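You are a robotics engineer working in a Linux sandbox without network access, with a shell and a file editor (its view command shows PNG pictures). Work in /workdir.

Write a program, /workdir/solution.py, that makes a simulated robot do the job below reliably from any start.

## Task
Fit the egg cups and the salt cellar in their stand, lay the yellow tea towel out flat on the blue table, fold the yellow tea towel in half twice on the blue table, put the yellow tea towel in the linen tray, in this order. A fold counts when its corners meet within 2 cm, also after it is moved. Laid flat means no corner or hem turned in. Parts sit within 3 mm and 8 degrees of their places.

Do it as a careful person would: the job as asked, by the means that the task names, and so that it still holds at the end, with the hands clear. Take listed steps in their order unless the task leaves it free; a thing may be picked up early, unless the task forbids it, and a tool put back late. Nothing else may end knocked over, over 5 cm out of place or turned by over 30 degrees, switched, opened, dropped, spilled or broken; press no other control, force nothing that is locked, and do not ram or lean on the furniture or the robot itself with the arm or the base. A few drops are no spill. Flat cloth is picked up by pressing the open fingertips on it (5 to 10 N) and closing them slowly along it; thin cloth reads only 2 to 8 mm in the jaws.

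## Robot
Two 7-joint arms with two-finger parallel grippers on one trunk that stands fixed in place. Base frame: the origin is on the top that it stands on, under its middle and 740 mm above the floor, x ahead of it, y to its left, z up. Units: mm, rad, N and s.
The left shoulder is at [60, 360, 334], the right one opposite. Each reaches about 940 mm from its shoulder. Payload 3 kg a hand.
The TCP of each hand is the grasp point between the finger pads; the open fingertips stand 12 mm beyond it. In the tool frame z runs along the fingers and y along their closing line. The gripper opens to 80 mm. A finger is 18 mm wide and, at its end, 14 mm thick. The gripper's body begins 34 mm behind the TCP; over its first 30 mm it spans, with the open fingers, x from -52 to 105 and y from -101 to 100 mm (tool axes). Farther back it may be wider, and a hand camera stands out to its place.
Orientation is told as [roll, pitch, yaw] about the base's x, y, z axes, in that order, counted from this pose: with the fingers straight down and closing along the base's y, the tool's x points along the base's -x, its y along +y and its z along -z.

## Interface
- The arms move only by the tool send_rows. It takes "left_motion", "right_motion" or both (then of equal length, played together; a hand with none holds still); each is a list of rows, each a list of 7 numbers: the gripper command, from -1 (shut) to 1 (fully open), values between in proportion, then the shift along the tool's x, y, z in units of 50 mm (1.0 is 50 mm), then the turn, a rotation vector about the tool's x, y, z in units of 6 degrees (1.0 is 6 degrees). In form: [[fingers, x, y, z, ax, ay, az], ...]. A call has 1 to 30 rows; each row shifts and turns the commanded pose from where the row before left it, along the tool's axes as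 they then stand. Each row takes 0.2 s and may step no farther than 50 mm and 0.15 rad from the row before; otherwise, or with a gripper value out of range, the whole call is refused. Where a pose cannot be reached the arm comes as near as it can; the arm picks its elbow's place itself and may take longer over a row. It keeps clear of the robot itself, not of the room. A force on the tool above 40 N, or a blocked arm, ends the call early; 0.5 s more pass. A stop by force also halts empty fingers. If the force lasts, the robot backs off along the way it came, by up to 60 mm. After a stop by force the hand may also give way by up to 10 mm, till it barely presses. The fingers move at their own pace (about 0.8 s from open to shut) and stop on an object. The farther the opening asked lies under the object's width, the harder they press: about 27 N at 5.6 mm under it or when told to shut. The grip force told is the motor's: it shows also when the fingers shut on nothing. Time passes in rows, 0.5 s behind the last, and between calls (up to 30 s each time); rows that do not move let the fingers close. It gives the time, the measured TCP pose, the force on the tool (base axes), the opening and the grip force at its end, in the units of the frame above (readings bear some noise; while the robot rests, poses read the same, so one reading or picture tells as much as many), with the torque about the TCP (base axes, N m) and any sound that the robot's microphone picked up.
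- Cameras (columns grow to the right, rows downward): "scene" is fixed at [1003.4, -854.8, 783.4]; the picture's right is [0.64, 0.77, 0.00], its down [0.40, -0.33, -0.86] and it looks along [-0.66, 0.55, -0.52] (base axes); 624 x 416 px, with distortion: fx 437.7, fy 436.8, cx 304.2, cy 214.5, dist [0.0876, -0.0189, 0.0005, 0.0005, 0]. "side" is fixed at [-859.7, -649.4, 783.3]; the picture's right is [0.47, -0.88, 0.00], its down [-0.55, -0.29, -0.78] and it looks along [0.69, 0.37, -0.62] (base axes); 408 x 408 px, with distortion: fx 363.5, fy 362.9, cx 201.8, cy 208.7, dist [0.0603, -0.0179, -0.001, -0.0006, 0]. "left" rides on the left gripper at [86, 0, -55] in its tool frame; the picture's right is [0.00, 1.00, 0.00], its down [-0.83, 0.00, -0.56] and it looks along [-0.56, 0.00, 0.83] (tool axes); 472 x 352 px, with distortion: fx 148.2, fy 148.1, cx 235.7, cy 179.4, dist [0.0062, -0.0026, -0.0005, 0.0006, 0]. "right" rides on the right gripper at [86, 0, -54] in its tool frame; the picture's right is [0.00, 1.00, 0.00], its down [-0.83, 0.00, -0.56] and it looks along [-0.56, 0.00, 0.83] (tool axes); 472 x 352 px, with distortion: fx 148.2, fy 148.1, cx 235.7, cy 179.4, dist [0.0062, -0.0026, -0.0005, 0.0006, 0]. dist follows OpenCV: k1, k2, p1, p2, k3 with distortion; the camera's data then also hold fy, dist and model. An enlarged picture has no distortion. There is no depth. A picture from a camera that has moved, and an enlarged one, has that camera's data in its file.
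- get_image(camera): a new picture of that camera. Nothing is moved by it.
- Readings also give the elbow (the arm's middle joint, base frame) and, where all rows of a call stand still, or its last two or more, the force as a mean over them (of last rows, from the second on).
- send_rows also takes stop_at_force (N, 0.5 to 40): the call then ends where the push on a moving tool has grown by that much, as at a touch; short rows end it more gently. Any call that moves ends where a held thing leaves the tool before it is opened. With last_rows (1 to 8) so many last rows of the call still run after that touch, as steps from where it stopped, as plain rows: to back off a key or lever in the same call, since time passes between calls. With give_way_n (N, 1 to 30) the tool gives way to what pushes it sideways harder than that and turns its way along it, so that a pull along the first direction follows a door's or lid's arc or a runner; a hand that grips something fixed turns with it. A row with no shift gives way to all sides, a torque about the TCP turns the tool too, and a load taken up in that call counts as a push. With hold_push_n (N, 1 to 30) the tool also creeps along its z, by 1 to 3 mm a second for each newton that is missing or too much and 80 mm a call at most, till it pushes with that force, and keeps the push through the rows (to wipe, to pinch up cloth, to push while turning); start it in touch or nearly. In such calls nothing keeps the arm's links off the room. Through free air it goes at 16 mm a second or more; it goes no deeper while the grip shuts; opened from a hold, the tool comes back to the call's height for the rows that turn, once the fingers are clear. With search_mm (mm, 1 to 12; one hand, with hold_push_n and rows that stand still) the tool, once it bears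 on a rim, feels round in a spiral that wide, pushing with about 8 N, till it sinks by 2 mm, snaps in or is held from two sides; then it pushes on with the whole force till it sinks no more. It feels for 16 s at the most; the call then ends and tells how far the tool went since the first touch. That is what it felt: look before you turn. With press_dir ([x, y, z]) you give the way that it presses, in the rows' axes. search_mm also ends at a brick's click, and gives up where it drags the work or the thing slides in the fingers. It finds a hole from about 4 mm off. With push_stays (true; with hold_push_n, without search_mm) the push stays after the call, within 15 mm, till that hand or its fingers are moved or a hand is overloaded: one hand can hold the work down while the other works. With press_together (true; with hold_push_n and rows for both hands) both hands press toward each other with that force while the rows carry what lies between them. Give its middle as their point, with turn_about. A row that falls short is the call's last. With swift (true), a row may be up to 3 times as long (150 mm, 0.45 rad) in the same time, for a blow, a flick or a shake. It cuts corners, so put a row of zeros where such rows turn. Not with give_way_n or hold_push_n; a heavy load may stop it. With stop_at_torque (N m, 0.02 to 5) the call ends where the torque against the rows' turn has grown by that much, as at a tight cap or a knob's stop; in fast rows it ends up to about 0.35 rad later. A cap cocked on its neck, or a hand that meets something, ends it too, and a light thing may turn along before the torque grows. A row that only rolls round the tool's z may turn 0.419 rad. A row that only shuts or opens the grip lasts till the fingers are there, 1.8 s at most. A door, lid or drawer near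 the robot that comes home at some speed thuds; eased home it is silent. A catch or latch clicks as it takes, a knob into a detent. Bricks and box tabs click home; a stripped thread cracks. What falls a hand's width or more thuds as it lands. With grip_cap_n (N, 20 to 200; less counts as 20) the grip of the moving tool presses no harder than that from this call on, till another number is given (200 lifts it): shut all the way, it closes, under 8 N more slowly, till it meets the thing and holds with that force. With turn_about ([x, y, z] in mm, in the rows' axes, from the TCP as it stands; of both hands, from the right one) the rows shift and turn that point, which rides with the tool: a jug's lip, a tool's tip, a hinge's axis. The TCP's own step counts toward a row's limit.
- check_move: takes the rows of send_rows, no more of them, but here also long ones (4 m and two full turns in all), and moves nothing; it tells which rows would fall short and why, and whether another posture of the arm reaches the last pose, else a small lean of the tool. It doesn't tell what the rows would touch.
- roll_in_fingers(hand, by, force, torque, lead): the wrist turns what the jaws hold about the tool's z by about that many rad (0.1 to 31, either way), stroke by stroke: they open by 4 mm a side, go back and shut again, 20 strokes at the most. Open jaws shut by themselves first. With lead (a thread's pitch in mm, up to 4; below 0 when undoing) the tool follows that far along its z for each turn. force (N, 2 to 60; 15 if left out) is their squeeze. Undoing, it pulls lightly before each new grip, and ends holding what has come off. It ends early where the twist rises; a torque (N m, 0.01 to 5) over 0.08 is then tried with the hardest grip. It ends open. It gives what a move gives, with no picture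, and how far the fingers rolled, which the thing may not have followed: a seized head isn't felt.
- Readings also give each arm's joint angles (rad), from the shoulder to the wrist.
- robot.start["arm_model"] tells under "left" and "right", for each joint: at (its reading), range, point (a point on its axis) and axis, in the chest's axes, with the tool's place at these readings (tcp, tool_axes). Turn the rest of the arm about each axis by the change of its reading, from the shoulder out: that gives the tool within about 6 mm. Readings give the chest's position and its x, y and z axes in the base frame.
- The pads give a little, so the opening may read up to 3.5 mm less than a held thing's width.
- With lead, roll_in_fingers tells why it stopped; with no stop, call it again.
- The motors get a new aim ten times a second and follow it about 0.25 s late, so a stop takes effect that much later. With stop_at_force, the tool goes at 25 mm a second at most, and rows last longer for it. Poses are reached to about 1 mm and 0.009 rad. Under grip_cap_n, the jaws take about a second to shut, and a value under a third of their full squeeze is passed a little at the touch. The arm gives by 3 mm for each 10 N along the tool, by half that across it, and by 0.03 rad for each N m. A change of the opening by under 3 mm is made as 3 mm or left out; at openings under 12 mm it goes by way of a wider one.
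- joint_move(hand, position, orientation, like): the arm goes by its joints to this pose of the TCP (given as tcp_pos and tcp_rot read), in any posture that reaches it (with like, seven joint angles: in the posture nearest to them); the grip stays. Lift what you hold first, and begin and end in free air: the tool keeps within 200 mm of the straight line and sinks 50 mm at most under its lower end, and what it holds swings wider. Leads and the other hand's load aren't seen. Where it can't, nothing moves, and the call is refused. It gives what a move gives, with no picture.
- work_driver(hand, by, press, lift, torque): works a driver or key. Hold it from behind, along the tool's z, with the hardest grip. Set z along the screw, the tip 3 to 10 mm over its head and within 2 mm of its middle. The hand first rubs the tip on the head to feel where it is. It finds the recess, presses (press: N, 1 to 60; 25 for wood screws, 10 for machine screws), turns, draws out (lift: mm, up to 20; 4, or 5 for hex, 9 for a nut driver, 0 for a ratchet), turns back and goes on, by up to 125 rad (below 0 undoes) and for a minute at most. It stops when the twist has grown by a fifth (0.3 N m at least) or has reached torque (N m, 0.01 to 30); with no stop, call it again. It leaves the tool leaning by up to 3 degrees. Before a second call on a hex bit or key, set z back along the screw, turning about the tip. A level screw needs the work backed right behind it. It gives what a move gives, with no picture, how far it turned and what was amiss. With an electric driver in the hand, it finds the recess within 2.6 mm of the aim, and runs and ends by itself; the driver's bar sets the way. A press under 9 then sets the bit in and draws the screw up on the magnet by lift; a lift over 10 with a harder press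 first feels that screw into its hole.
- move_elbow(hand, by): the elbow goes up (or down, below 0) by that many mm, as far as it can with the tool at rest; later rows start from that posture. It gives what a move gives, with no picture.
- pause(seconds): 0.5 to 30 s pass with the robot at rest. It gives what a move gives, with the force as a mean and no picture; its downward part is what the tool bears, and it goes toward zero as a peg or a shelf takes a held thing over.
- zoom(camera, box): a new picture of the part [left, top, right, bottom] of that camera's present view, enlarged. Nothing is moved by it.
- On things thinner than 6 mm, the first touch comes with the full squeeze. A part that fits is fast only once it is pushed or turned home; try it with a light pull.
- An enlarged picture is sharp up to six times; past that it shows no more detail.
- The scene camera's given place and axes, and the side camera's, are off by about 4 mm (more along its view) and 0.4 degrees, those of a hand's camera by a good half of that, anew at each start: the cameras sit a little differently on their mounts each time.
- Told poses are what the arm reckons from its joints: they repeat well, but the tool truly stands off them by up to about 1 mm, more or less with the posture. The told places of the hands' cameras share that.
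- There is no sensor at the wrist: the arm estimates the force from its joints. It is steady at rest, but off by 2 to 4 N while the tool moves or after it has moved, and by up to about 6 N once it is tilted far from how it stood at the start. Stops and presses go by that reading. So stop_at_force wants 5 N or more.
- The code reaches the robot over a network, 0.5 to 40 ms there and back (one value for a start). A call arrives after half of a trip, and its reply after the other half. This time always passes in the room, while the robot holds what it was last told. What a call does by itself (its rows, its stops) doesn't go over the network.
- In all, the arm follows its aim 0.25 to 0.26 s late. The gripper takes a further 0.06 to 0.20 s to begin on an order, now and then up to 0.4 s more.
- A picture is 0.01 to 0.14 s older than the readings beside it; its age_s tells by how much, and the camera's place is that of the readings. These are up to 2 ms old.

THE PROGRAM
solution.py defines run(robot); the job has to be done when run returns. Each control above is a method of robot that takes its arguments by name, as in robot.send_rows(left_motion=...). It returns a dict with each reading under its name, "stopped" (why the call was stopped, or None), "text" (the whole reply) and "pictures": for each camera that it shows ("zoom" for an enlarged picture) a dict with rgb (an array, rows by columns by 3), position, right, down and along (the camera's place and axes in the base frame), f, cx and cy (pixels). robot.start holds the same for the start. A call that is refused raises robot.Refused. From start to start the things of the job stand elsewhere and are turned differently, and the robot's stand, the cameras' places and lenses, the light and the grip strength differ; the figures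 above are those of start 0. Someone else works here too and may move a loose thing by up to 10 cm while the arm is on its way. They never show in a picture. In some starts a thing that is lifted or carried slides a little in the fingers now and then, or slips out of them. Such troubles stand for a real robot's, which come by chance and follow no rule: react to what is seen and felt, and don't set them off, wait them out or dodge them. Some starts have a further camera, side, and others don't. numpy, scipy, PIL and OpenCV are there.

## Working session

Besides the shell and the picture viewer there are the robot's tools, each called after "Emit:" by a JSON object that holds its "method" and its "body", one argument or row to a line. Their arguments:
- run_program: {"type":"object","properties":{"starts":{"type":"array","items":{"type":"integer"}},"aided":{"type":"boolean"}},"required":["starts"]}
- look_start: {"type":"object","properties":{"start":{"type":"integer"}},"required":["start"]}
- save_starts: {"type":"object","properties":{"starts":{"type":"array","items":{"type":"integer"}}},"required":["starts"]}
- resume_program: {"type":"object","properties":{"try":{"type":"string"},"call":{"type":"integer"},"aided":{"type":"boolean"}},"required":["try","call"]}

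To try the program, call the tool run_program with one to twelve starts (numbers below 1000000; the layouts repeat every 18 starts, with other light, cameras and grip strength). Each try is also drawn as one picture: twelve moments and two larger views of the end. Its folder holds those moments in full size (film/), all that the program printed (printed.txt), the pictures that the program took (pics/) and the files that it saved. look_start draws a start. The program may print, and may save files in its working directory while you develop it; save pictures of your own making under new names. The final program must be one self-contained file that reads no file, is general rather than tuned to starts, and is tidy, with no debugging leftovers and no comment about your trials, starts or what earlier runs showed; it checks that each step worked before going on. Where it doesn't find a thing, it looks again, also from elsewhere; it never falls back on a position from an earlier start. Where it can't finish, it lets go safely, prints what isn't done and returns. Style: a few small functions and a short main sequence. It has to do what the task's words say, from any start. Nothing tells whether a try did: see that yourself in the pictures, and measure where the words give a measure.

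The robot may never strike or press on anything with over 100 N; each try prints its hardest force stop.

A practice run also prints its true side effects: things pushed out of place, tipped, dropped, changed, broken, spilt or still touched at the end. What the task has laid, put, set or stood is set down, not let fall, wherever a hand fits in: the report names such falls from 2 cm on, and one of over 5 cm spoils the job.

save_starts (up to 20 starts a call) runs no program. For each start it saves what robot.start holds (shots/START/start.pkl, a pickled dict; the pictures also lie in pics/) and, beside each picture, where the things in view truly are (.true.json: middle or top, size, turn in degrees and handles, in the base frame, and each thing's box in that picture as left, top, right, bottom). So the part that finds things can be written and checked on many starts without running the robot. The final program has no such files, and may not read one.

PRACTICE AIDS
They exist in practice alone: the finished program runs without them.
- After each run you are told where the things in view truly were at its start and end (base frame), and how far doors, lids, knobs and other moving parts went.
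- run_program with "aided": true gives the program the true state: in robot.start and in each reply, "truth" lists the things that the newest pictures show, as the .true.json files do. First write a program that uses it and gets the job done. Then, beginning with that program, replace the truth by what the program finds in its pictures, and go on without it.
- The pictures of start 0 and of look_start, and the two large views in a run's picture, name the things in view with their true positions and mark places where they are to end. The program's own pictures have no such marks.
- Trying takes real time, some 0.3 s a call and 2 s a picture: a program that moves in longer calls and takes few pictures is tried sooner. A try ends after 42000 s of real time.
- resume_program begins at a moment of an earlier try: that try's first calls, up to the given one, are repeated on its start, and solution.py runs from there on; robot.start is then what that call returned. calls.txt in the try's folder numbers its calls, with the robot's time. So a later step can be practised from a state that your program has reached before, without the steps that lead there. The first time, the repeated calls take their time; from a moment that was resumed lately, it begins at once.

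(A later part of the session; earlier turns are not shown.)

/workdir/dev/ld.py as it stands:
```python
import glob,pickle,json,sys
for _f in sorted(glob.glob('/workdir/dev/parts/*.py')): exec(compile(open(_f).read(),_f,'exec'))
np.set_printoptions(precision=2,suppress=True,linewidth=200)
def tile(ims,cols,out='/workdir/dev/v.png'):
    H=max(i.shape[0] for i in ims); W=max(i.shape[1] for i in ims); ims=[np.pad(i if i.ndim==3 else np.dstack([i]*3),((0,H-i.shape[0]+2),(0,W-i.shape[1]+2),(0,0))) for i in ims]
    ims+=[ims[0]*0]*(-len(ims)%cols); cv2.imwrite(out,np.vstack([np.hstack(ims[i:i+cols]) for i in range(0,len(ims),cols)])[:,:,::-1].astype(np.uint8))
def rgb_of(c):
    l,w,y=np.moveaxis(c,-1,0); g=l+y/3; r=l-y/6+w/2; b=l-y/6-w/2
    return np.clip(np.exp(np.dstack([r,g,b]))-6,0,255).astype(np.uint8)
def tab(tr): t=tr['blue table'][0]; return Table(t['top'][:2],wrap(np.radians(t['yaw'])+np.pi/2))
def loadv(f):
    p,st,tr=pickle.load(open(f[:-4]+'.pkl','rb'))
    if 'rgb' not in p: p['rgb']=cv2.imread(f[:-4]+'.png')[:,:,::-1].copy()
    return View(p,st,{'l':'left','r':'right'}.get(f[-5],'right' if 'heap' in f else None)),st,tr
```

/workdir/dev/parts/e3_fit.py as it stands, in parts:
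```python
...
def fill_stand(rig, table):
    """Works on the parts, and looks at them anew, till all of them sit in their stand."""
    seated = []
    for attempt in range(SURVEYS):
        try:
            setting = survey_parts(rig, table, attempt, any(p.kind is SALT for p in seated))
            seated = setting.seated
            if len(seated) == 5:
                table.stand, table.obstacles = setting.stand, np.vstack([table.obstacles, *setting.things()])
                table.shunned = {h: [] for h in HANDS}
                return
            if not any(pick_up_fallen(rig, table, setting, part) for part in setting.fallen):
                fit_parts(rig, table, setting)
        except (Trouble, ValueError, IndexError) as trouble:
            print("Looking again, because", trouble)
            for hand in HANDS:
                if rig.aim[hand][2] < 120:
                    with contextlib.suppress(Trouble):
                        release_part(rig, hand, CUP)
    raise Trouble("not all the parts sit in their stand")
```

Emit:
{"method": "run_program", "body": {
  "starts": [202,204,205,206,207,209,210,212,213,217,219,221],
  "aided": true
}}

```text
start 202: the program ran to its end; ended at 1078 s after 656 calls; force stops 2, the hardest at 62 N; side effects: pressed on leanto frame with the arm or base; picture: runs/087_start202/film.png
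truly, at the start (base frame, mm): egg cup stand middle [448.0, -540.0, 8.0], turned 171.0 degrees; banded egg cup middle [360.0, -305.0, 26.0], turned 86.0 degrees; banded egg cup middle [415.0, -403.0, 26.0], turned -15.0 degrees; banded egg cup middle [208.0, -534.0, 26.0], turned -10.0 degrees; banded egg cup middle [297.0, -440.0, 26.0], turned 79.0 degrees; blue salt cellar middle [549.0, -406.0, 35.0], turned -147.0 degrees; yellow tea towel middle [132.0, -913.0, 24.0], its own corners [[234.0, -806.0, 1.0], [176.0, -894.0, 1.0], [94.0, -921.0, 41.0], [207.0, -1033.0, 1.0]], 21% lying open; blue table top [210.0, -100.0, 0.0], turned -90.0 degrees; linen tray inside top [362.0, 209.0, 5.0], turned -102.0 degrees; linen tray middle [362.0, 209.0, 15.0], turned 78.0 degrees
truly, at the end (base frame, mm): egg cup stand middle [445.0, -538.0, 8.0], turned 171.0 degrees; banded egg cup middle [479.0, -585.0, 34.0], turned 26.0 degrees; banded egg cup middle [413.0, -492.0, 34.0], turned -19.0 degrees; banded egg cup middle [491.0, -506.0, 34.0], turned -69.0 degrees; banded egg cup middle [400.0, -573.0, 34.0], turned -56.0 degrees; blue salt cellar middle [482.0, -553.0, 30.0], turned -103.0 degrees; yellow tea towel middle [344.0, 228.0, 8.0], its own corners [[205.0, 162.0, 12.0], [211.0, 194.0, 6.0], [208.0, 190.0, 8.0], [201.0, 154.0, 6.0]], 29% lying open; blue table top [210.0, -100.0, 0.0], turned -90.0 degrees; linen tray inside top [350.0, 216.0, 5.0], turned -102.0 degrees; linen tray middle [350.0, 216.0, 15.0], turned 78.0 degrees

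start 204: the program ran to its end; ended at 1856 s after 1101 calls; force stops 13, the hardest at 90 N; side effects: drying towel is still touched; picture: runs/087_start204/film.png
truly, at the start (base frame, mm): egg cup stand middle [473.0, -443.0, 8.0], turned -95.0 degrees; banded egg cup middle [390.0, -297.0, 26.0], turned 51.0 degrees; banded egg cup middle [322.0, -505.0, 26.0], turned -175.0 degrees; banded egg cup middle [446.0, -578.0, 26.0], turned 89.0 degrees; banded egg cup middle [167.0, -597.0, 26.0], turned -41.0 degrees; blue salt cellar middle [492.0, -142.0, 35.0], turned -86.0 degrees; yellow tea towel middle [169.0, -1029.0, 22.0], its own corners [[261.0, -906.0, 1.0], [230.0, -1006.0, 1.0], [123.0, -1018.0, 36.0], [277.0, -1143.0, 8.0]], 22% lying open; blue table top [210.0, -100.0, 0.0], turned -90.0 degrees; linen tray inside top [351.0, 340.0, 5.0], turned -83.0 degrees
truly, at the end (base frame, mm): egg cup stand middle [473.0, -443.0, 8.0], turned -95.0 degrees; banded egg cup middle [429.0, -478.0, 34.0], turned -55.0 degrees; banded egg cup middle [273.0, -512.0, 19.0], turned 127.0 degrees; banded egg cup middle [438.0, -399.0, 34.0], turned -170.0 degrees; banded egg cup middle [516.0, -406.0, 34.0], turned -86.0 degrees; blue salt cellar middle [473.0, -442.0, 43.0], turned 109.0 degrees; yellow tea towel middle [405.0, 16.0, 257.0], its own corners [[408.0, -223.0, 396.0], [416.0, -197.0, 60.0], [348.0, 231.0, 178.0], [407.0, 215.0, 374.0]], 18% lying open; blue table top [210.0, -100.0, 0.0], turned -90.0 degrees; linen tray inside top [383.0, 407.0, 5.0], turned -90.0 degrees; linen tray middle [383.0, 407.0, 15.0], turned 90.0 degrees

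start 205: the program ran to its end; ended at 1852 s after 1101 calls; force stops 5, the hardest at 60 N; side effects: drying towel is still touched; picture: runs/087_start205/film.png
truly, at the start (base frame, mm): egg cup stand middle [238.0, -251.0, 8.0], turned -89.0 degrees; banded egg cup middle [-16.0, -155.0, 26.0], turned 48.0 degrees; banded egg cup middle [132.0, -134.0, 26.0], turned 50.0 degrees; banded egg cup middle [337.0, -92.0, 26.0], turned -60.0 degrees; banded egg cup middle [78.0, -209.0, 26.0], turned -65.0 degrees; blue salt cellar middle [414.0, -118.0, 35.0], turned 86.0 degrees; yellow tea towel middle [-417.0, -422.0, 23.0], its own corners [[-261.0, -449.0, 1.0], [-377.0, -443.0, 1.0], [-454.0, -329.0, 24.0], [-500.0, -543.0, 1.0]], 25% lying open; blue table top [290.0, 134.0, 0.0], turned -135.0 degrees; linen tray inside top [625.0, 361.0, 5.0], turned -117.0 degrees
truly, at the end (base frame, mm): egg cup stand middle [326.0, -252.0, 8.0], turned -91.0 degrees; banded egg cup middle [239.0, 87.0, 19.0], turned 64.0 degrees; banded egg cup middle [288.0, -210.0, 34.0], turned 62.0 degrees; banded egg cup middle [286.0, -290.0, 34.0], turned -104.0 degrees; banded egg cup middle [366.0, -292.0, 34.0], turned -172.0 degrees; blue salt cellar middle [326.0, -251.0, 43.0], turned 160.0 degrees; yellow tea towel middle [433.0, 132.0, 25.0], its own corners [[466.0, -93.0, 1.0], [196.0, -57.0, 24.0], [631.0, 149.0, 1.0], [587.0, 350.0, 76.0]], 44% lying open; blue table top [290.0, 134.0, 0.0], turned -135.0 degrees; linen tray inside top [783.0, 364.0, 5.0], turned -135.0 degrees; linen tray middle [783.0, 364.0, 15.0], turned 45.0 degrees

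start 206: the program ran to its end; ended at 876 s after 570 calls; force stops 7, the hardest at 68 N; side effects: none; picture: runs/087_start206/film.png
truly, at the start (base frame, mm): egg cup stand middle [482.0, -436.0, 8.0], turned 75.0 degrees; banded egg cup middle [526.0, -179.0, 26.0], turned 100.0 degrees; banded egg cup middle [346.0, -361.0, 26.0], turned -164.0 degrees; banded egg cup middle [333.0, -668.0, 26.0], turned 168.0 degrees; banded egg cup middle [363.0, -568.0, 26.0], turned 129.0 degrees; blue salt cellar middle [338.0, -466.0, 35.0], turned -83.0 degrees; yellow tea towel middle [156.0, -1018.0, 21.0], its own corners [[251.0, -902.0, 1.0], [241.0, -955.0, 18.0], [71.0, -1005.0, 70.0], [206.0, -1077.0, 4.0]], 23% lying open; blue table top [210.0, -100.0, 0.0], turned -90.0 degrees; linen tray inside top [315.0, 203.0, 5.0], turned -98.0 degrees; linen tray middle [315.0, 203.0, 15.0], turned 82.0 degrees
truly, at the end (base frame, mm): egg cup stand middle [483.0, -436.0, 8.0], turned 75.0 degrees; banded egg cup middle [512.0, -485.0, 34.0], turned 85.0 degrees; banded egg cup middle [435.0, -464.0, 34.0], turned 47.0 degrees; banded egg cup middle [532.0, -407.0, 34.0], turned 168.0 degrees; banded egg cup middle [454.0, -388.0, 34.0], turned 129.0 degrees; blue salt cellar middle [484.0, -436.0, 43.0], turned 52.0 degrees; yellow tea towel middle [312.0, 214.0, 9.0], its own corners [[176.0, 153.0, 6.0], [184.0, 157.0, 15.0], [176.0, 147.0, 8.0], [178.0, 147.0, 7.0]], 26% lying open; blue table top [210.0, -100.0, 0.0], turned -90.0 degrees; linen tray inside top [307.0, 211.0, 5.0], turned -97.0 degrees; linen tray middle [307.0, 211.0, 15.0], turned 83.0 degrees

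start 207: the program ran to its end; ended at 1879 s after 1114 calls; force stops 2, the hardest at 56 N; side effects: drying towel is still touched; picture: runs/087_start207/film.png
truly, at the start (base frame, mm): egg cup stand middle [226.0, -262.0, 8.0], turned 65.0 degrees; banded egg cup middle [-103.0, -71.0, 26.0], turned -86.0 degrees; banded egg cup middle [-5.0, -174.0, 26.0], turned -15.0 degrees; banded egg cup middle [138.0, -152.0, 26.0], turned 92.0 degrees; banded egg cup middle [101.0, 13.0, 26.0], turned 77.0 degrees; blue salt cellar middle [296.0, -56.0, 35.0], turned -157.0 degrees; yellow tea towel middle [-413.0, -345.0, 20.0], its own corners [[-268.0, -322.0, 1.0], [-377.0, -367.0, 2.0], [-463.0, -297.0, 53.0], [-428.0, -497.0, 1.0]], 23% lying open; blue table top [290.0, 205.0, 0.0], turned -135.0 degrees; linen tray inside top [723.0, 412.0, 5.0], turned -130.0 degrees
truly, at the end (base frame, mm): egg cup stand middle [249.0, -249.0, 8.0], turned 65.0 degrees; banded egg cup middle [303.0, -229.0, 34.0], turned -86.0 degrees; banded egg cup middle [268.0, -301.0, 34.0], turned 106.0 degrees; banded egg cup middle [196.0, -267.0, 34.0], turned -177.0 degrees; banded egg cup middle [230.0, -195.0, 34.0], turned 17.0 degrees; yellow tea towel middle [418.0, 212.0, 9.0], its own corners [[417.0, -5.0, 1.0], [218.0, 91.0, 11.0], [631.0, 167.0, 15.0], [610.0, 432.0, 46.0]], 52% lying open; blue table top [290.0, 205.0, 0.0], turned -135.0 degrees; linen tray inside top [774.0, 444.0, 5.0], turned -135.0 degrees; linen tray middle [774.0, 444.0, 15.0], turned 45.0 degrees

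start 209: the program ran to its end; ended at 1361 s after 848 calls; force stops 11, the hardest at 67 N; side effects: none; picture: runs/087_start209/film.png
truly, at the start (base frame, mm): egg cup stand middle [462.0, -538.0, 8.0], turned -145.0 degrees; banded egg cup middle [256.0, -485.0, 26.0], turned -128.0 degrees; banded egg cup middle [444.0, -392.0, 26.0], turned 14.0 degrees; banded egg cup middle [202.0, -582.0, 26.0], turned -81.0 degrees; banded egg cup middle [348.0, -382.0, 26.0], turned -123.0 degrees; blue salt cellar middle [420.0, -237.0, 35.0], turned -22.0 degrees; yellow tea towel middle [122.0, -973.0, 22.0], its own corners [[242.0, -857.0, 1.0], [173.0, -943.0, 1.0], [38.0, -947.0, 32.0], [136.0, -1111.0, 3.0]], 25% lying open; blue table top [210.0, -100.0, 0.0], turned -90.0 degrees; linen tray inside top [342.0, 300.0, 5.0], turned -84.0 degrees; plastic plant pot middle [-85.0, -910.0, 60.0], turned -90.0 degrees; succulent middle [-85.0, -570.0, 53.0], turned 160.0 degrees
truly, at the end (base frame, mm): egg cup stand middle [462.0, -538.0, 8.0], turned -144.0 degrees; banded egg cup middle [453.0, -594.0, 34.0], turned 17.0 degrees; banded egg cup middle [407.0, -529.0, 34.0], turned 15.0 degrees; banded egg cup middle [517.0, -548.0, 34.0], turned -5.0 degrees; banded egg cup middle [471.0, -483.0, 34.0], turned 104.0 degrees; blue salt cellar middle [462.0, -538.0, 43.0], turned -112.0 degrees; yellow tea towel middle [333.0, 308.0, 9.0], its own corners [[214.0, 217.0, 6.0], [226.0, 216.0, 12.0], [222.0, 210.0, 10.0], [217.0, 212.0, 8.0]], 26% lying open; blue table top [210.0, -100.0, 0.0], turned -90.0 degrees; linen tray inside top [332.0, 304.0, 5.0], turned -84.0 degrees; linen tray middle [332.0, 304.0, 15.0], turned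 96.0 degrees

start 210: the program ran to its end; ended at 1504 s after 900 calls; force stops 3, the hardest at 60 N; side effects: none; picture: runs/087_start210/film.png
truly, at the start (base frame, mm): egg cup stand middle [220.0, -279.0, 8.0], turned 60.0 degrees; banded egg cup middle [34.0, -93.0, 26.0], turned 39.0 degrees; banded egg cup middle [209.0, -93.0, 26.0], turned -24.0 degrees; banded egg cup middle [92.0, -166.0, 26.0], turned 179.0 degrees; banded egg cup middle [84.0, 71.0, 26.0], turned 58.0 degrees; blue salt cellar middle [267.0, -131.0, 35.0], turned 145.0 degrees; yellow tea towel middle [-384.0, -439.0, 23.0], its own corners [[-229.0, -394.0, 1.0], [-332.0, -426.0, 1.0], [-415.0, -410.0, 33.0], [-363.0, -575.0, 1.0]], 21% lying open; blue table top [290.0, 205.0, 0.0], turned -135.0 degrees; linen tray inside top [583.0, 343.0, 5.0], turned -126.0 degrees
truly, at the end (base frame, mm): egg cup stand middle [251.0, -263.0, 8.0], turned 61.0 degrees; banded egg cup middle [234.0, -208.0, 34.0], turned -171.0 degrees; banded egg cup middle [197.0, -278.0, 34.0], turned 68.0 degrees; banded egg cup middle [267.0, -317.0, 34.0], turned 150.0 degrees; banded egg cup middle [305.0, -246.0, 34.0], turned 118.0 degrees; blue salt cellar middle [251.0, -262.0, 43.0], turned 69.0 degrees; yellow tea towel middle [583.0, 356.0, 9.0], its own corners [[438.0, 360.0, 13.0], [431.0, 367.0, 13.0], [434.0, 374.0, 6.0], [443.0, 360.0, 23.0]], 26% lying open; blue table top [290.0, 205.0, 0.0], turned -135.0 degrees; linen tray inside top [580.0, 352.0, 5.0], turned -126.0 degrees; linen tray middle [580.0, 352.0, 15.0], turned 54.0 degrees

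start 212: the program ran to its end; ended at 1982 s after 1113 calls; force stops 5, the hardest at 78 N; side effects: none; picture: runs/087_start212/film.png
truly, at the start (base frame, mm): egg cup stand middle [163.0, -253.0, 8.0], turned -125.0 degrees; banded egg cup middle [288.0, -32.0, 26.0], turned -55.0 degrees; banded egg cup middle [89.0, -93.0, 26.0], turned -158.0 degrees; banded egg cup middle [394.0, -46.0, 26.0], turned 6.0 degrees; banded egg cup middle [182.0, -29.0, 26.0], turned 96.0 degrees; blue salt cellar middle [267.0, -172.0, 35.0], turned -117.0 degrees; yellow tea towel middle [-315.0, -339.0, 22.0], its own corners [[-151.0, -333.0, 1.0], [-260.0, -350.0, 1.0], [-354.0, -285.0, 61.0], [-396.0, -459.0, 1.0]], 27% lying open; blue table top [290.0, 205.0, 0.0], turned -135.0 degrees; linen tray inside top [599.0, 414.0, 5.0], turned -135.0 degrees
truly, at the end (base frame, mm): egg cup stand middle [185.0, -217.0, 8.0], turned -135.0 degrees; banded egg cup middle [242.0, -217.0, 34.0], turned -85.0 degrees; banded egg cup middle [185.0, -273.0, 34.0], turned -98.0 degrees; banded egg cup middle [186.0, -160.0, 34.0], turned -9.0 degrees; banded egg cup middle [129.0, -217.0, 34.0], turned -114.0 degrees; blue salt cellar middle [152.0, 106.0, 14.0], turned -6.0 degrees; yellow tea towel middle [477.0, 27.0, 2.0], its own corners [[463.0, -187.0, -8.0], [680.0, 92.0, 9.0], [679.0, 98.0, 5.0], [458.0, -178.0, -16.0]], 51% lying open; blue table top [290.0, 205.0, 0.0], turned -135.0 degrees; linen tray inside top [773.0, 444.0, 5.0], turned -135.0 degrees; linen tray middle [773.0, 444.0, 15.0], turned 45.0 degrees

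start 213: the program ran to its end; ended at 1174 s after 705 calls; force stops 0; side effects: none; picture: runs/087_start213/film.png
truly, at the start (base frame, mm): egg cup stand middle [229.0, -333.0, 8.0], turned -137.0 degrees; banded egg cup middle [286.0, -151.0, 26.0], turned -118.0 degrees; banded egg cup middle [176.0, -215.0, 26.0], turned -69.0 degrees; banded egg cup middle [39.0, -206.0, 26.0], turned -26.0 degrees; banded egg cup middle [118.0, -86.0, 26.0], turned 120.0 degrees; blue salt cellar middle [236.0, -97.0, 35.0], turned -122.0 degrees; yellow tea towel middle [-356.0, -396.0, 19.0], its own corners [[-192.0, -381.0, 1.0], [-316.0, -413.0, 1.0], [-401.0, -326.0, 28.0], [-402.0, -518.0, 1.0]], 25% lying open; blue table top [290.0, 134.0, 0.0], turned -135.0 degrees; linen tray inside top [634.0, 391.0, 5.0], turned -118.0 degrees
truly, at the end (base frame, mm): egg cup stand middle [269.0, -324.0, 8.0], turned -136.0 degrees; banded egg cup middle [269.0, -380.0, 34.0], turned -42.0 degrees; banded egg cup middle [213.0, -324.0, 34.0], turned -25.0 degrees; banded egg cup middle [270.0, -266.0, 34.0], turned -11.0 degrees; banded egg cup middle [326.0, -324.0, 34.0], turned -121.0 degrees; blue salt cellar middle [270.0, -325.0, 43.0], turned -167.0 degrees; yellow tea towel middle [633.0, 408.0, 8.0], its own corners [[487.0, 407.0, 15.0], [486.0, 409.0, 6.0], [483.0, 403.0, 11.0], [483.0, 403.0, 13.0]], 26% lying open; blue table top [290.0, 134.0, 0.0], turned -135.0 degrees; linen tray inside top [632.0, 402.0, 5.0], turned -118.0 degrees; linen tray middle [632.0, 402.0, 15.0], turned 62.0 degrees

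start 217: the program ran to its end; ended at 1966 s after 1112 calls; force stops 5, the hardest at 66 N; side effects: none; picture: runs/087_start217/film.png
truly, at the start (base frame, mm): egg cup stand middle [152.0, -247.0, 8.0], turned 134.0 degrees; banded egg cup middle [134.0, -64.0, 26.0], turned 173.0 degrees; banded egg cup middle [257.0, -70.0, 26.0], turned 146.0 degrees; banded egg cup middle [-112.0, -57.0, 26.0], turned 88.0 degrees; banded egg cup middle [199.0, -130.0, 26.0], turned -33.0 degrees; blue salt cellar middle [321.0, -13.0, 35.0], turned 46.0 degrees; yellow tea towel middle [-373.0, -388.0, 23.0], its own corners [[-220.0, -369.0, 1.0], [-332.0, -409.0, 1.0], [-423.0, -331.0, 35.0], [-418.0, -529.0, 1.0]], 22% lying open; blue table top [290.0, 205.0, 0.0], turned -135.0 degrees; linen tray inside top [610.0, 409.0, 5.0], turned -145.0 degrees
truly, at the end (base frame, mm): egg cup stand middle [181.0, -214.0, 8.0], turned 135.0 degrees; banded egg cup middle [124.0, -212.0, 34.0], turned -127.0 degrees; banded egg cup middle [181.0, -270.0, 34.0], turned -96.0 degrees; banded egg cup middle [237.0, -214.0, 34.0], turned -151.0 degrees; banded egg cup middle [182.0, -156.0, 34.0], turned -78.0 degrees; blue salt cellar middle [182.0, -214.0, 43.0], turned 17.0 degrees; yellow tea towel middle [421.0, 171.0, 7.0], its own corners [[194.0, 87.0, 3.0], [408.0, -85.0, 11.0], [576.0, 140.0, 1.0], [444.0, 356.0, 16.0]], 59% lying open; blue table top [290.0, 205.0, 0.0], turned -135.0 degrees; linen tray inside top [618.0, 413.0, 5.0], turned -145.0 degrees; linen tray middle [618.0, 413.0, 15.0], turned 35.0 degrees

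start 219: the program ran to its end; ended at 1841 s after 1113 calls; force stops 1, the hardest at 64 N; side effects: drying towel is still touched; picture: runs/087_start219/film.png
truly, at the start (base frame, mm): egg cup stand middle [196.0, -264.0, 8.0], turned -122.0 degrees; banded egg cup middle [80.0, -86.0, 26.0], turned -86.0 degrees; banded egg cup middle [395.0, -122.0, 26.0], turned -156.0 degrees; banded egg cup middle [12.0, -182.0, 26.0], turned -101.0 degrees; banded egg cup middle [59.0, 126.0, 26.0], turned -52.0 degrees; blue salt cellar middle [435.0, -20.0, 35.0], turned 14.0 degrees; yellow tea towel middle [-367.0, -291.0, 21.0], its own corners [[-206.0, -278.0, 1.0], [-303.0, -321.0, 1.0], [-397.0, -253.0, 31.0], [-420.0, -398.0, 1.0]], 22% lying open; blue table top [290.0, 205.0, 0.0], turned -135.0 degrees; linen tray inside top [590.0, 429.0, 5.0], turned -141.0 degrees
truly, at the end (base frame, mm): egg cup stand middle [230.0, -238.0, 8.0], turned -122.0 degrees; banded egg cup middle [245.0, -293.0, 34.0], turned -41.0 degrees; banded egg cup middle [175.0, -252.0, 34.0], turned -126.0 degrees; banded egg cup middle [217.0, -184.0, 34.0], turned -56.0 degrees; banded egg cup middle [285.0, -224.0, 34.0], turned 37.0 degrees; blue salt cellar middle [231.0, -238.0, 43.0], turned -61.0 degrees; yellow tea towel middle [551.0, 292.0, 93.0], its own corners [[628.0, 360.0, 345.0], [654.0, 391.0, 48.0], [403.0, 134.0, 1.0], [616.0, 176.0, 23.0]], 24% lying open; blue table top [290.0, 205.0, 0.0], turned -135.0 degrees; linen tray inside top [775.0, 444.0, 5.0], turned -135.0 degrees; linen tray middle [775.0, 444.0, 15.0], turned 45.0 degrees

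start 221: the program ran to its end; ended at 812 s after 478 calls; force stops 2, the hardest at 71 N; side effects: none; picture: runs/087_start221/film.png
truly, at the start (base frame, mm): egg cup stand middle [236.0, -296.0, 8.0], turned -54.0 degrees; banded egg cup middle [-79.0, -190.0, 26.0], turned 78.0 degrees; banded egg cup middle [120.0, -208.0, 26.0], turned -65.0 degrees; banded egg cup middle [291.0, -156.0, 26.0], turned 69.0 degrees; banded egg cup middle [9.0, -153.0, 26.0], turned 153.0 degrees; blue salt cellar middle [151.0, 100.0, 35.0], turned -172.0 degrees; yellow tea towel middle [-337.0, -369.0, 19.0], its own corners [[-174.0, -391.0, 1.0], [-298.0, -404.0, 1.0], [-361.0, -320.0, 13.0], [-448.0, -516.0, 1.0]], 27% lying open; linen tray inside top [637.0, 301.0, 5.0], turned -150.0 degrees
truly, at the end (base frame, mm): egg cup stand middle [258.0, -293.0, 8.0], turned -48.0 degrees; banded egg cup middle [316.0, -297.0, 34.0], turned 3.0 degrees; banded egg cup middle [256.0, -350.0, 34.0], turned -140.0 degrees; banded egg cup middle [202.0, -289.0, 34.0], turned 143.0 degrees; banded egg cup middle [262.0, -236.0, 34.0], turned -176.0 degrees; yellow tea towel middle [634.0, 308.0, 8.0], its own corners [[508.0, 377.0, 16.0], [502.0, 376.0, 6.0], [498.0, 374.0, 8.0], [498.0, 370.0, 9.0]], 27% lying open; linen tray inside top [636.0, 304.0, 5.0], turned -151.0 degrees; linen tray middle [636.0, 304.0, 15.0], turned 29.0 degrees
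```

```bash
cd /workdir/runs; for s in 202 204 205 206 207 209 210 212 213 217 219 221; do echo "== $s"; grep -E '^(F2|DR|LD|FOLD1|intray|P#|CHECK|END|PARTS|EXC|!)' 087_start$s/rep.txt | sed 's/Beginning again with the towel, because/AGAIN/; s/Looking again, because/LOOK/' | cut -c1-110 | tr '\n' '|' ; echo; done
```

```text
== 202
P#124 LOOK the part is not in the fingers|P#137 LOOK the part is not in the fingers|P#150 LOOK the part is not in the fingers|P#163 LOOK the part is not in the fingers|P#176 LOOK the part is not in the fingers|P#189 LOOK the part is not in the fingers|P#212 LOOK the part is not in the fingers|PARTS FAILED|P#314 AGAIN a corner of the towel cannot be picked up|!62 N  #507 press_corners|!51 N  #523 pinch_middle|FOLD1 [9,11]|F2 G24 x[0,12,1,-5] y[0,1,7,9] z[1,2,3,17]|DR G23 x[0,0,12,-5] y[0,7,3,11] z[1,3,3,16] [[116,174],[159,-11]]|LD G42 x[0,42,6,34] y[0,-2,-2,0] z[6,6,8,12]|intray [196,255,196,254] m9 curl[3,2,4,3] [-140,-90] [120,109]|CHECK G42 x[0,42,6,34] y[0,-2,-2,0] z[6,6,8,12]|intray [194,262,192,273] m13 curl[6,8,7,2] [-130,-98] [148,102]|CHECK G41 x[0,-10,-3,-6] y[0,-40,-4,-32] z[6,6,8,12]|END #651 0.29 top 20 [11,33,5,37] [11,5,33,37,28,41] t 1077|
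== 204
P#11 LOOK the part is not in the fingers|P#45 LOOK the part is not in the fingers|PARTS FAILED|!40 N  #335 pinch_corners|!58 N  #359 pinch_tip|!59 N  #361 pinch_tip|!63 N  #469 pinch_middle|FOLD1 [6,12]|F2 G26 x[0,8,4,17] y[0,-7,0,-18] z[1,7,7,9]|DR G18 x[0,7,4,15] y[0,0,0,-10] z[1,3,3,5] [[123,180],[159,-1]]|LD G43 x[0,38,33,3] y[0,20,21,-1] z[6,6,8,10]|intray [189,259,180,266] m7 curl[8,3,2,15] [-149,-100] [122,92]|CHECK G43 x[0,38,33,3] y[0,20,21,-1] z[6,6,8,10]|P#576 AGAIN the folds have not held|intray [189,259,179,265] m6 curl[7,2,2,15] [-149,-92] [122,100]|!40 N  #754 pinch_corners|!48 N  #757 pinch_corners|!44 N  #759 pinch_corners|!61 N  #904 pinch_corners|!90 N  #905 pinch_corners|!44 N  #906 pinch_corners|!57 N  #1055 pinch_corners|!55 N  #1056 pinch_corners|!50 N  #1057 pinch_corners|EXC #1100 KeyError('cap') ['run', 'g', 'slide_tray', 'rest', 'g', 'travel', '<genexpr>', 'step_to', 'dc', 'cap|
== 205
P#17 LOOK the stand is no longer where it was|!51 N  #341 lay_out|P#341 AGAIN stopped in row 25 (right hand): the force on the tool passed its limit at 51 N (the readings are f|!60 N  #346 drop_towel|!50 N  #495 pinch_corners|!47 N  #671 pinch_corners|!41 N  #887 pinch_corners|EXC #1100 KeyError('cap') ['run', 'g', 'slide_tray', 'rest', 'move', 'dc', 'capped']|
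== 206
!42 N  #298 pinch_corners|!51 N  #300 pinch_corners|!61 N  #355 press_corners|!52 N  #356 press_corners|!68 N  #410 pinch_corners|!44 N  #411 pinch_corners|!56 N  #440 pinch_middle|FOLD1 [13,20]|F2 G14 x[0,2,8,0] y[0,-5,-3,-12] z[1,2,3,9]|DR G15 x[0,8,3,1] y[0,-2,-4,-11] z[-1,0,0,9] [[143,195],[164,27]]|LD G13 x[0,4,5,-6] y[0,3,2,7] z[6,7,8,14]|intray [180,253,177,256] m2 curl[6,7,3,3] [-125,-82] [133,103]|CHECK G13 x[0,4,5,-6] y[0,3,2,7] z[6,7,8,14]|intray [182,253,172,256] m4 curl[6,5,4,4] [-118,-90] [142,97]|CHECK G15 x[0,2,0,8] y[0,-6,-6,4] z[6,7,8,15]|END #562 0.26 top 31 [6,13,15,2] [6,15,13,2,6,14] t 876|
== 207
!56 N  #205 fetch_towel|!51 N  #459 pinch_middle|FOLD1 [5,14]|F2 G33 x[0,0,-18,3] y[0,20,20,-3] z[1,1,2,12]|DR G36 x[0,4,1,-17] y[0,0,29,28] z[-8,-6,-3,3] [[145,205],[164,10]]|LD G50 x[0,45,42,5] y[0,18,27,-1] z[6,6,8,11]|intray [192,261,180,263] m8 curl[11,4,3,13] [-142,-106] [128,91]|CHECK G50 x[0,45,42,5] y[0,18,27,-1] z[6,6,8,11]|P#573 AGAIN the folds have not held|intray [192,261,180,263] m8 curl[11,3,4,13] [-142,-106] [128,91]|EXC #1100 KeyError('cap') ['run', 'g', 'slide_tray', 'rest', 'move', 'dc', 'capped']|
== 209
P#49 LOOK the part is not in the fingers|!58 N  #355 pinch_corners|!44 N  #356 pinch_corners|!53 N  #358 pinch_corners|!57 N  #428 pinch_corners|!57 N  #430 pinch_corners|!49 N  #540 pinch_corners|!44 N  #542 pinch_corners|!51 N  #642 pinch_corners|!52 N  #644 pinch_corners|!67 N  #646 pinch_corners|!57 N  #717 pinch_middle|FOLD1 [6,20]|F2 G10 x[0,4,2,-4] y[0,0,-4,-5] z[1,4,4,8]|DR G10 x[0,3,3,-4] y[0,-4,2,-4] z[0,0,1,5] [[143,178],[163,4]]|LD G13 x[0,4,7,1] y[0,3,7,12] z[6,7,9,11]|intray [179,252,176,256] m3 curl[2,12,6,10] [-128,-78] [132,103]|CHECK G13 x[0,4,7,1] y[0,3,7,12] z[6,7,9,11]|intray [179,254,170,256] m4 curl[4,12,4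,4] [-130,-88] [134,94]|CHECK G13 x[0,3,8,12] y[0,-5,-7,-1] z[6,8,10,12]|END #839 0.26 top 38 [6,13,7,6] [6,7,13,6,11,11] t 1361|
== 210
!57 N  #188 fetch_towel|!46 N  #190 fetch_towel|!60 N  #446 pinch_middle|FOLD1 [11,12]|F2 G11 x[0,4,7,4] y[0,-1,3,-7] z[1,3,5,8]|P#536 AGAIN the second fold is not true|intray [7,172,40,178] m97 curl[3,10,14,1] [-113,-178] [74,-128]|FOLD1 [13,18]|F2 G21 x[0,2,2,-9] y[0,-1,-1,-2] z[1,8,10,20]|DR G19 x[0,3,3,-8] y[0,1,1,1] z[1,6,8,18] [[137,173],[161,2]]|LD G25 x[0,11,7,8] y[0,12,3,16] z[6,13,13,23]|intray [183,256,180,262] m4 curl[1,12,11,7] [-136,-82] [132,106]|CHECK G25 x[0,11,7,8] y[0,12,3,16] z[6,13,13,23]|intray [183,255,183,271] m12 curl[2,11,6,7] [-136,-102] [144,97]|CHECK G24 x[0,13,3,16] y[0,-7,-7,-4] z[6,13,13,23]|END #888 0.26 top 32 [11,10,10,24] [11,10,10,24,16,17] t 1504|
== 212
P#140 LOOK the part is not in the fingers|P#158 LOOK the part is not in the fingers|P#173 LOOK the part is not in the fingers|P#187 LOOK the part is not in the fingers|P#198 LOOK the salt cellar is no longer where it was|P#209 LOOK the salt cellar is no longer where it was|PARTS FAILED|!50 N  #668 pinch_middle|!62 N  #670 pinch_middle|!73 N  #681 pinch_middle|FOLD1 [5,11]|F2 G27 x[0,1,-10,6] y[0,7,6,-10] z[2,5,16,26]|DR G24 x[0,1,-12,4] y[0,8,11,3] z[1,3,9,24] [[133,160],[158,2]]|LD G44 x[0,44,11,35] y[0,3,1,8] z[6,6,7,10]|intray [199,256,196,257] m10 curl[3,2,4,5] [-136,-107] [127,98]|CHECK G44 x[0,44,11,35] y[0,3,1,8] z[6,6,7,10]|P#797 AGAIN the folds have not held|intray [199,257,197,258] m10 curl[4,2,2,5] [-136,-116] [128,91]|!78 N  #1086 pinch_middle|!51 N  #1087 pinch_middle|FOLD1 [7,13]|EXC #1100 KeyError('cap') ['run', 'g', 'slide_tray', 'rest', 'g', 'travel', '<genexpr>', 'step_to', 'dc', 'cap|
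== 213
FOLD1 [9,11]|F2 G12 x[0,0,10,5] y[0,6,-1,2] z[1,3,5,6]|DR G12 x[0,-1,10,8] y[0,6,0,2] z[1,3,4,5] [[135,167],[163,-4]]|LD G11 x[0,7,6,2] y[0,0,1,2] z[6,11,12,17]|intray [185,258,185,258] m4 curl[1,3,4,3] [-137,-90] [128,104]|CHECK G11 x[0,7,6,2] y[0,0,1,2] z[6,11,12,17]|intray [182,258,181,263] m5 curl[7,2,6,1] [-138,-95] [140,106]|CHECK G10 x[0,2,2,2] y[0,-6,-6,-1] z[6,11,13,15]|END #703 0.26 top 21 [6,9,8,2] [6,8,9,2,7,10] t 1173|
== 217
P#44 LOOK the fingers met something on their way to an egg cup|P#179 LOOK the arm cannot bring the salt cellar to its place|!41 N  #258 fetch_towel|P#337 AGAIN the hands do not hold the long edge of the towel|P#435 AGAIN the towel does not lie flat|P#456 AGAIN stopped in row 3 (left hand): the arm was blocked (arm near the robot's body); the commanded pose |!66 N  #831 pinch_corners|!47 N  #833 pinch_corners|!56 N  #1003 pinch_corners|!62 N  #1005 pinch_corners|P#1079 AGAIN the towel does not lie flat|P#1097 The job is not done: the towel is not folded and in the tray|EXC #1100 KeyError('cap') ['run', 'g', 'drop_towel', 'rise', 'move', 'dc', 'capped']|
== 219
P#271 AGAIN the towel does not lie flat|!64 N  #910 pinch_middle|FOLD1 [16,19]|F2 G57 x[0,47,20,44] y[0,-33,-3,-21] z[1,1,1,9]|P#984 AGAIN the second fold is not true|intray [16,157,59,170] m95 curl[2,17,17,16] [-152,-178] [36,-122]|EXC #1100 KeyError('cap') ['run', 'g', 'slide_tray', 'rest', 'g', 'travel', '<genexpr>', 'step_to', 'dc', 'cap|
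== 221
!51 N  #318 pinch_corners|!71 N  #357 pinch_middle|FOLD1 [9,11]|F2 G8 x[0,0,7,4] y[0,4,3,-1] z[1,3,3,8]|DR G13 x[0,0,7,9] y[0,4,4,-4] z[1,2,2,7] [[139,202],[161,27]]|LD G12 x[0,6,7,-4] y[0,1,4,2] z[6,8,9,15]|intray [182,255,176,260] m3 curl[2,3,4,5] [-144,-98] [128,94]|CHECK G12 x[0,6,7,-4] y[0,1,4,2] z[6,8,9,15]|intray [183,263,190,272] m12 curl[3,9,9,6] [-125,-104] [151,91]|CHECK G14 x[0,-1,1,4] y[0,-4,-7,5] z[6,8,9,16]|END #473 0.27 top 19 [14,12,5,4] [14,5,12,4,13,8] t 812|
```

```bash
cd /workdir/dev; cat t51.py; ls ../runs/087_start205 | head -8; ls ../runs/087_start205 | wc -l
```

```text
import sys,re,glob
for f in sorted(glob.glob('/workdir/runs/%s_start*/rep.txt'%sys.argv[1])):
    out=[]
    for l in open(f):
        m=re.match(r'F#(\d+) z\[(.*?)\] off\[(.*?)\] tip\[(.*?)\] m(\d+) ?(FLAT)?',l)
        if m:
            z,o,t=[eval(m[k]) for k in(2,3,4)]
            out.append(''.join('%s%d/%d%s'%('abcd'[k],o[k],t[k],'^%d'%z[k]*(z[k]>8)) for k in range(4) if o[k]>11 or t[k]>9 or z[k]>8)+('m'+m[5])*(int(m[5])>8)+('=OK#'+m[1] if m[6] else '.'))
        elif l.strip() in('in','out','ramp'): out.append(l[0].upper())
        elif l.startswith('P#'): out.append('\n   '+l.split()[0]+' '+l.strip()[-22:])
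        elif l.startswith('span') and not 490<int(l[5:])<500: out.append('s'+l[5:].strip())
        elif l.startswith('pcor') and 'X' in l: out.append('x')
        elif l.startswith('pfet'): out.append('FETCH')
        elif l.startswith('sv#') and 'A0.' in l and float(l.split()[1][1:])>.5: out.append(l.split()[1])
    print(f.split('/')[3][-3:],' '.join(out))
calls.txt
film
film.png
log.txt
pics
printed.txt
rep.txt
s01_survey_parts_r.pkl
222
```

```bash
cd /workdir/dev; sed -i "s/        elif l.startswith('pfet')/        elif l.startswith('DIAG'): out.append('\\\\n     D'+l[5])\n        elif l.startswith('pfet')/" t51.py; python3 t51.py 087
```

```text
202 
   P#124  is not in the fingers 
   P#137  is not in the fingers 
   P#150  is not in the fingers 
   P#163  is not in the fingers 
   P#176  is not in the fingers 
   P#189  is not in the fingers 
   P#212  is not in the fingers FETCH 
   P#314 el cannot be picked up s526 s476 A0.72 s580 I a8/5^15d11/7^10=OK#485 R =OK#514
204 
   P#11  is not in the fingers 
   P#45  is not in the fingers FETCH s580 s468 I a26/8b11/13d10/14^19m56. 
     Dr x s563 s487 I a17/9^12d27/8m20. R a17/9^10d27/7m19. x s481 O a10/5^14. R a7/5^12=OK#458 
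   P#576 he folds have not held s570 s484 I a11/10^17d4/4^14. R a7/9^10b6/10d4/5^14. I b6/10d2/5^11. R d2/4^11. O c22/6d7/6^11m18. R b15/12c28/6d6/4^10m14. O c26/4^11d7/5^10m19. R c27/4^11d6/5^10m18. 
     Dl s580 s490 I d26/9m20. R a16/11^19. x x O a33/5^37b58/17c17/12^10m22. O a11/8^17b59/16c21/21m47. 
     Dl x s520
205 
   P#17 no longer where it was FETCH s580 s458 I a13/3b35/7c24/21d11/18^12m42. 
     Dl s563 s449 I a64/25^10b12/10^15d8/10^14m23. 
   P#341 s now the measured one s540 A0.55 s580 s485 I a21/6^13c17/17d33/11^13m21. x O a16/10^20d31/23^14m9. s490 O a17/9^20b21/14d24/19^12m16. s484 I a37/5c8/10d31/5m17. R a33/5^10d30/5m18. 
     Dl s580 I a15/1c17/18d17/8m21. x a18/1d25/9m19. x s481 O a11/6^16b20/4d25/20^14m15. s487 O a12/6^16b26/6c13/12d45/35^14m28. 
     Dl s572 s486 I a53/28^27m21. x O a9/10c14/12d27/22^15m12. O a40/26b35/14c18/12d25/21^16m41. 
     Dr x x x s573 I a10/11^15b29/23^26c29/41d44/8m34. 
     Dl x s541 s485 I a55/13^22b5/15d15/1m31. 
     Dr x s562
206 FETCH s580 s453 I a33/13b34/8d30/8^19m39. 
     Dr s561 I a13/8^18b5/3^12c14/12^11d9/6^17. R a2/6^11b4/3^12c9/7^9d4/9^12. O a5/5^10b11/14^17d8/4^13m11. R a4/4^10b6/5^9c23/14d8/4^13. I b3/2^11d2/2^15=OK#431
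207 FETCH s580 s453 I a29/26^35b16/4d18/11m28. 
     Dr s580 I a21/7d9/12^10m18. R a13/5^17d5/2^15. s487 I a5/6^14=OK#451 
   P#573 he folds have not held s488 A0.52 s561 s450 I a21/5b6/5^11d70/20m21. x O a16/11^17b2/5^14c29/6m17. R a9/8^12c36/3m17. O a11/9^12c26/7m18. R a9/9^12c28/7m17. I a23/11^25d50/17m28. 
     Dr s580 I b7/8^9c11/11m16. R a16/10^18b6/3^9d6/4^18. O a16/10^18b16/14^14c30/7d9/7^17m14. R a10/6^13b13/5^9c33/5d7/5^16m14. O a11/7^13b13/8c44/12d6/7^16m25. s487 I a44/2^16d38/8m37. 
     Dl s579
209 
   P#49  is not in the fingers FETCH s473 s536 A0.58 s580 s481 I A0.79 
     Dr s580 I a35/9d16/7^12m25. 
     Dr s580 I a17/8d25/3m18. R a16/8d25/3m18. s489 O a11/7^15b12/6d11/12^14m9. R a6/4^13b19/11d5/7^9. I a3/7^11d16/16. R a3/6^11d9/11. O a5/4^10b17/13m12. R a4/4^10b19/10m9. 
     Dr s580 s489 I a23/6^16d14/6^14m20. R a11/6^18d11/7^18=OK#708
210 FETCH s580 s454 I a46/6^20b13/12d29/7^28m35. 
     Dr s560 I a24/8c8/6^12d20/7m18. R a13/8^18c7/4^11d12/6^20. O a13/8^18c15/14^22d11/4^17. R a7/5^12c8/9^14d11/5^17. I a5/4^11c7/4^14=OK#438 A0.51 
   P#536 econd fold is not true s580 s462 I c36/9d7/0^14m30. 
     Dl s580 s490 I a20/13^23d5/4^13. R a8/8^17d5/5^13. O a11/6^17b8/6^13d7/5^11=OK#729 A0.51
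212 
   P#140  is not in the fingers 
   P#158  is not in the fingers 
   P#173  is not in the fingers 
   P#187  is not in the fingers 
   P#198 no longer where it was 
   P#209 no longer where it was FETCH s580 s458 I a30/16^23b16/13c13/10d19/14m31. 
     Dr s580 I a23/6c14/10^11d12/7m20. R a27/4d10/13^9m15. O a9/8^10c12/11d3/2^11. R a9/8^11d2/1^11. O a9/8^11c13/13d4/1^11. R a10/8^11c24/17d5/1^11. I a8/9^17d14/16^11. R a3/6^10d14/16^10. 
     Dr s580 I a11/5^20d12/7^17=OK#658 
   P#797 he folds have not held s554 s448 I a9/11c19/21d8/11^13m46. 
     Dl x s580 s486 I a33/2^9c6/5^10d27/3^12m16. R a33/2^9c6/5^10d27/3^12m16. O b9/7^12. R b8/7^11=OK#1078
213 FETCH s562 s480 I a75/8d14/6m34. 
     Dr s580 I a25/14^23d11/4^21. R a10/9^14d10/5^21. x a10/10^14d10/4^21. s486 O a11/10^14b17/11c21/5d10/3^17m16. R a9/9^13b17/14c16/5d9/3^17. I a10/12^20. R a8/11^16. x x x a8/12^16. R a8/11^15. 
     Dl s580 I a12/4^16d13/9^18. R a14/4^16d5/7^13=OK#574
217 
   P#44 heir way to an egg cup 
   P#179 lt cellar to its place FETCH s559 s375 
   P#337 long edge of the towel s570 s462 I A0.65 
   P#435 owel does not lie flat A0.65 
   P#456 s now the measured one A0.65 s530 A0.54 s579 s475 I a58/11b11/13^14c23/15^11d19/15^31m36. 
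     Dl s579 s484 I a14/5^32b10/8^12d35/10^15m17. R a21/4^26d30/8^14m15. x s488 O b28/10d25/28^10m15. O b31/10c13/5d25/25^9m20. s486 I a48/6^12b7/16c22/17^11d28/2m26. 
     Dl s580 I b15/12^12d45/27^16. x O b18/4^13d24/21^9m13. O b22/11d23/19m13. R b31/9c23/4d22/14m14. I a61/16^13b9/14c22/18^10d27/2m30. 
     Dl s580 I b20/16^10d42/25^17. O b25/4d22/19m14. R b26/4c21/5d21/15m15. s489 O b35/9c21/5d21/17m23. s488 I 
   P#1079 owel does not lie flat 
   P#1097 folded and in the tray
219 FETCH s561 s467 I A0.64 
   P#271 owel does not lie flat A0.64 s544 s580 s469 I a7/6^12c36/7m35. 
     Dl s580 I a19/4d13/8m19. R a20/6d11/10m19. x O a19/13^24b10/11c64/37d13/5^17. O a20/13^24b13/11^11c76/22d10/5^17m24. I a26/8d89/12m45. 
     Dl s569 s488 I a31/1b5/10d14/7m18. R a31/3d13/6m19. x O a18/14^25c31/4d10/4^16m16. R a5/8^15b24/10c34/7d9/5^16m13. s489 I a7/11d3/3^10. R a6/11d3/3^10. x O a3/9^12c17/5d7/2^10m19. R a5/6^9c17/5d8/3^10m19. 
     Dl s580 I a19/14^17d27/15^26. R a9/7^16d7/6^16=OK#903 
   P#984 econd fold is not true s478 A0.55
221 FETCH s489 A0.59 s580 s483 I a12/9^13d19/4m23. x O a5/5^14c1/2^11d6/6^14=OK#349
```

```bash
cd /workdir/dev; cat t59.py; cat util.py | head -50
```

```text
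from ld import *
import re
ims=[]
for R in sorted(glob.glob('/workdir/runs/%s_start*/'%sys.argv[1])):
    L=open(R+'log.txt').read()
    for part in L.split('>> hold_long_edge')[1:]:
        m=re.search(r'REP ptip (\w)[^\n]*\n>> lay_out.*?REP span (\d+).*?REP in\n.*?(s\d+_\w+_l)\n#\d+ (s\d+_\w+_r)',part,re.S)
        if not m or int(m[2])>475 or int(m[2])<405 or m.start()>9000: continue
        V=[loadv(R+n+'.png') for n in (m[3],m[4])]; tr=V[0][2]; T=tab(tr) if 'blue table' in tr else T
        C=T.of(np.array(tr['yellow tea towel'][0]['own_corners']))
        g=lattice((-20,-190),(390,400),2.); P=lifted(T.at(g),3.); cs=[v[0].sample(P) for v in V]; near=(length(P-V[0][0].position)+1e4*~cs[0][1])<(length(P-V[1][0].position)+1e4*~cs[1][1]); im=rgb_of(np.where(near[...,None],cs[0][0],cs[1][0])).copy()
        for p in C: q=((p-(-20,-190))/2).astype(int); cv2.circle(im,(int(q[1]),int(q[0])),2,(255,0,0),-1)
        cv2.putText(im,R[-4:-1]+' new '+m[1]+' '+m[2],(60,100),0,.6,(0,0,0),2); ims.append(im)
tile(ims,4)
import pickle, numpy as np, cv2, json, glob
def load(i): return pickle.load(open(f'/workdir/shots/{i}/start.pkl','rb'))
def truth(i):
    th={}
    for f in sorted(glob.glob(f'/workdir/shots/{i}/pics/*.true.json')):
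        for t in json.load(open(f))['things']:
            th[(t['name'],tuple(t.get('centre',t.get('top'))))]=t
    return list(th.values())
def project(p,X):
    X=np.asarray(X,float)-np.asarray(p['position'])
    z=X@np.asarray(p['along']); z=np.where(z>1,z,np.nan)
    x=X@np.asarray(p['right'])/z; y=X@np.asarray(p['down'])/z
    d=p.get('dist')
    if d is not None:
        r2=x*x+y*y; r2=np.where(r2>6,np.nan,r2); k=1+d[0]*r2+d[1]*r2*r2+d[4]*r2**3
        x,y=x*k+2*d[2]*x*y+d[3]*(r2+2*x*x),y*k+d[2]*(r2+2*y*y)+2*d[3]*x*y
    return np.stack([p['f']*x+p['cx'],p.get('fy',p['f'])*y+p['cy']],-1)
def ortho(p,x0,x1,y0,y1,res,z=0):
    # picture: up = +x, left = +y
    xs=np.arange(x1,x0,-res); ys=np.arange(y1,y0,-res)
    X,Y=np.meshgrid(xs,ys,indexing='ij')
    uv=np.nan_to_num(project(p,np.stack([X,Y,X*0+z],-1)),nan=-99).astype(np.float32)
    return cv2.remap(p['rgb'],uv[...,0],uv[...,1],cv2.INTER_LINEAR)
def loadpic(f):
    p=json.load(open(f[:-4]+'.json')); p['rgb']=cv2.imread(f)[:,:,::-1].copy(); return p
```

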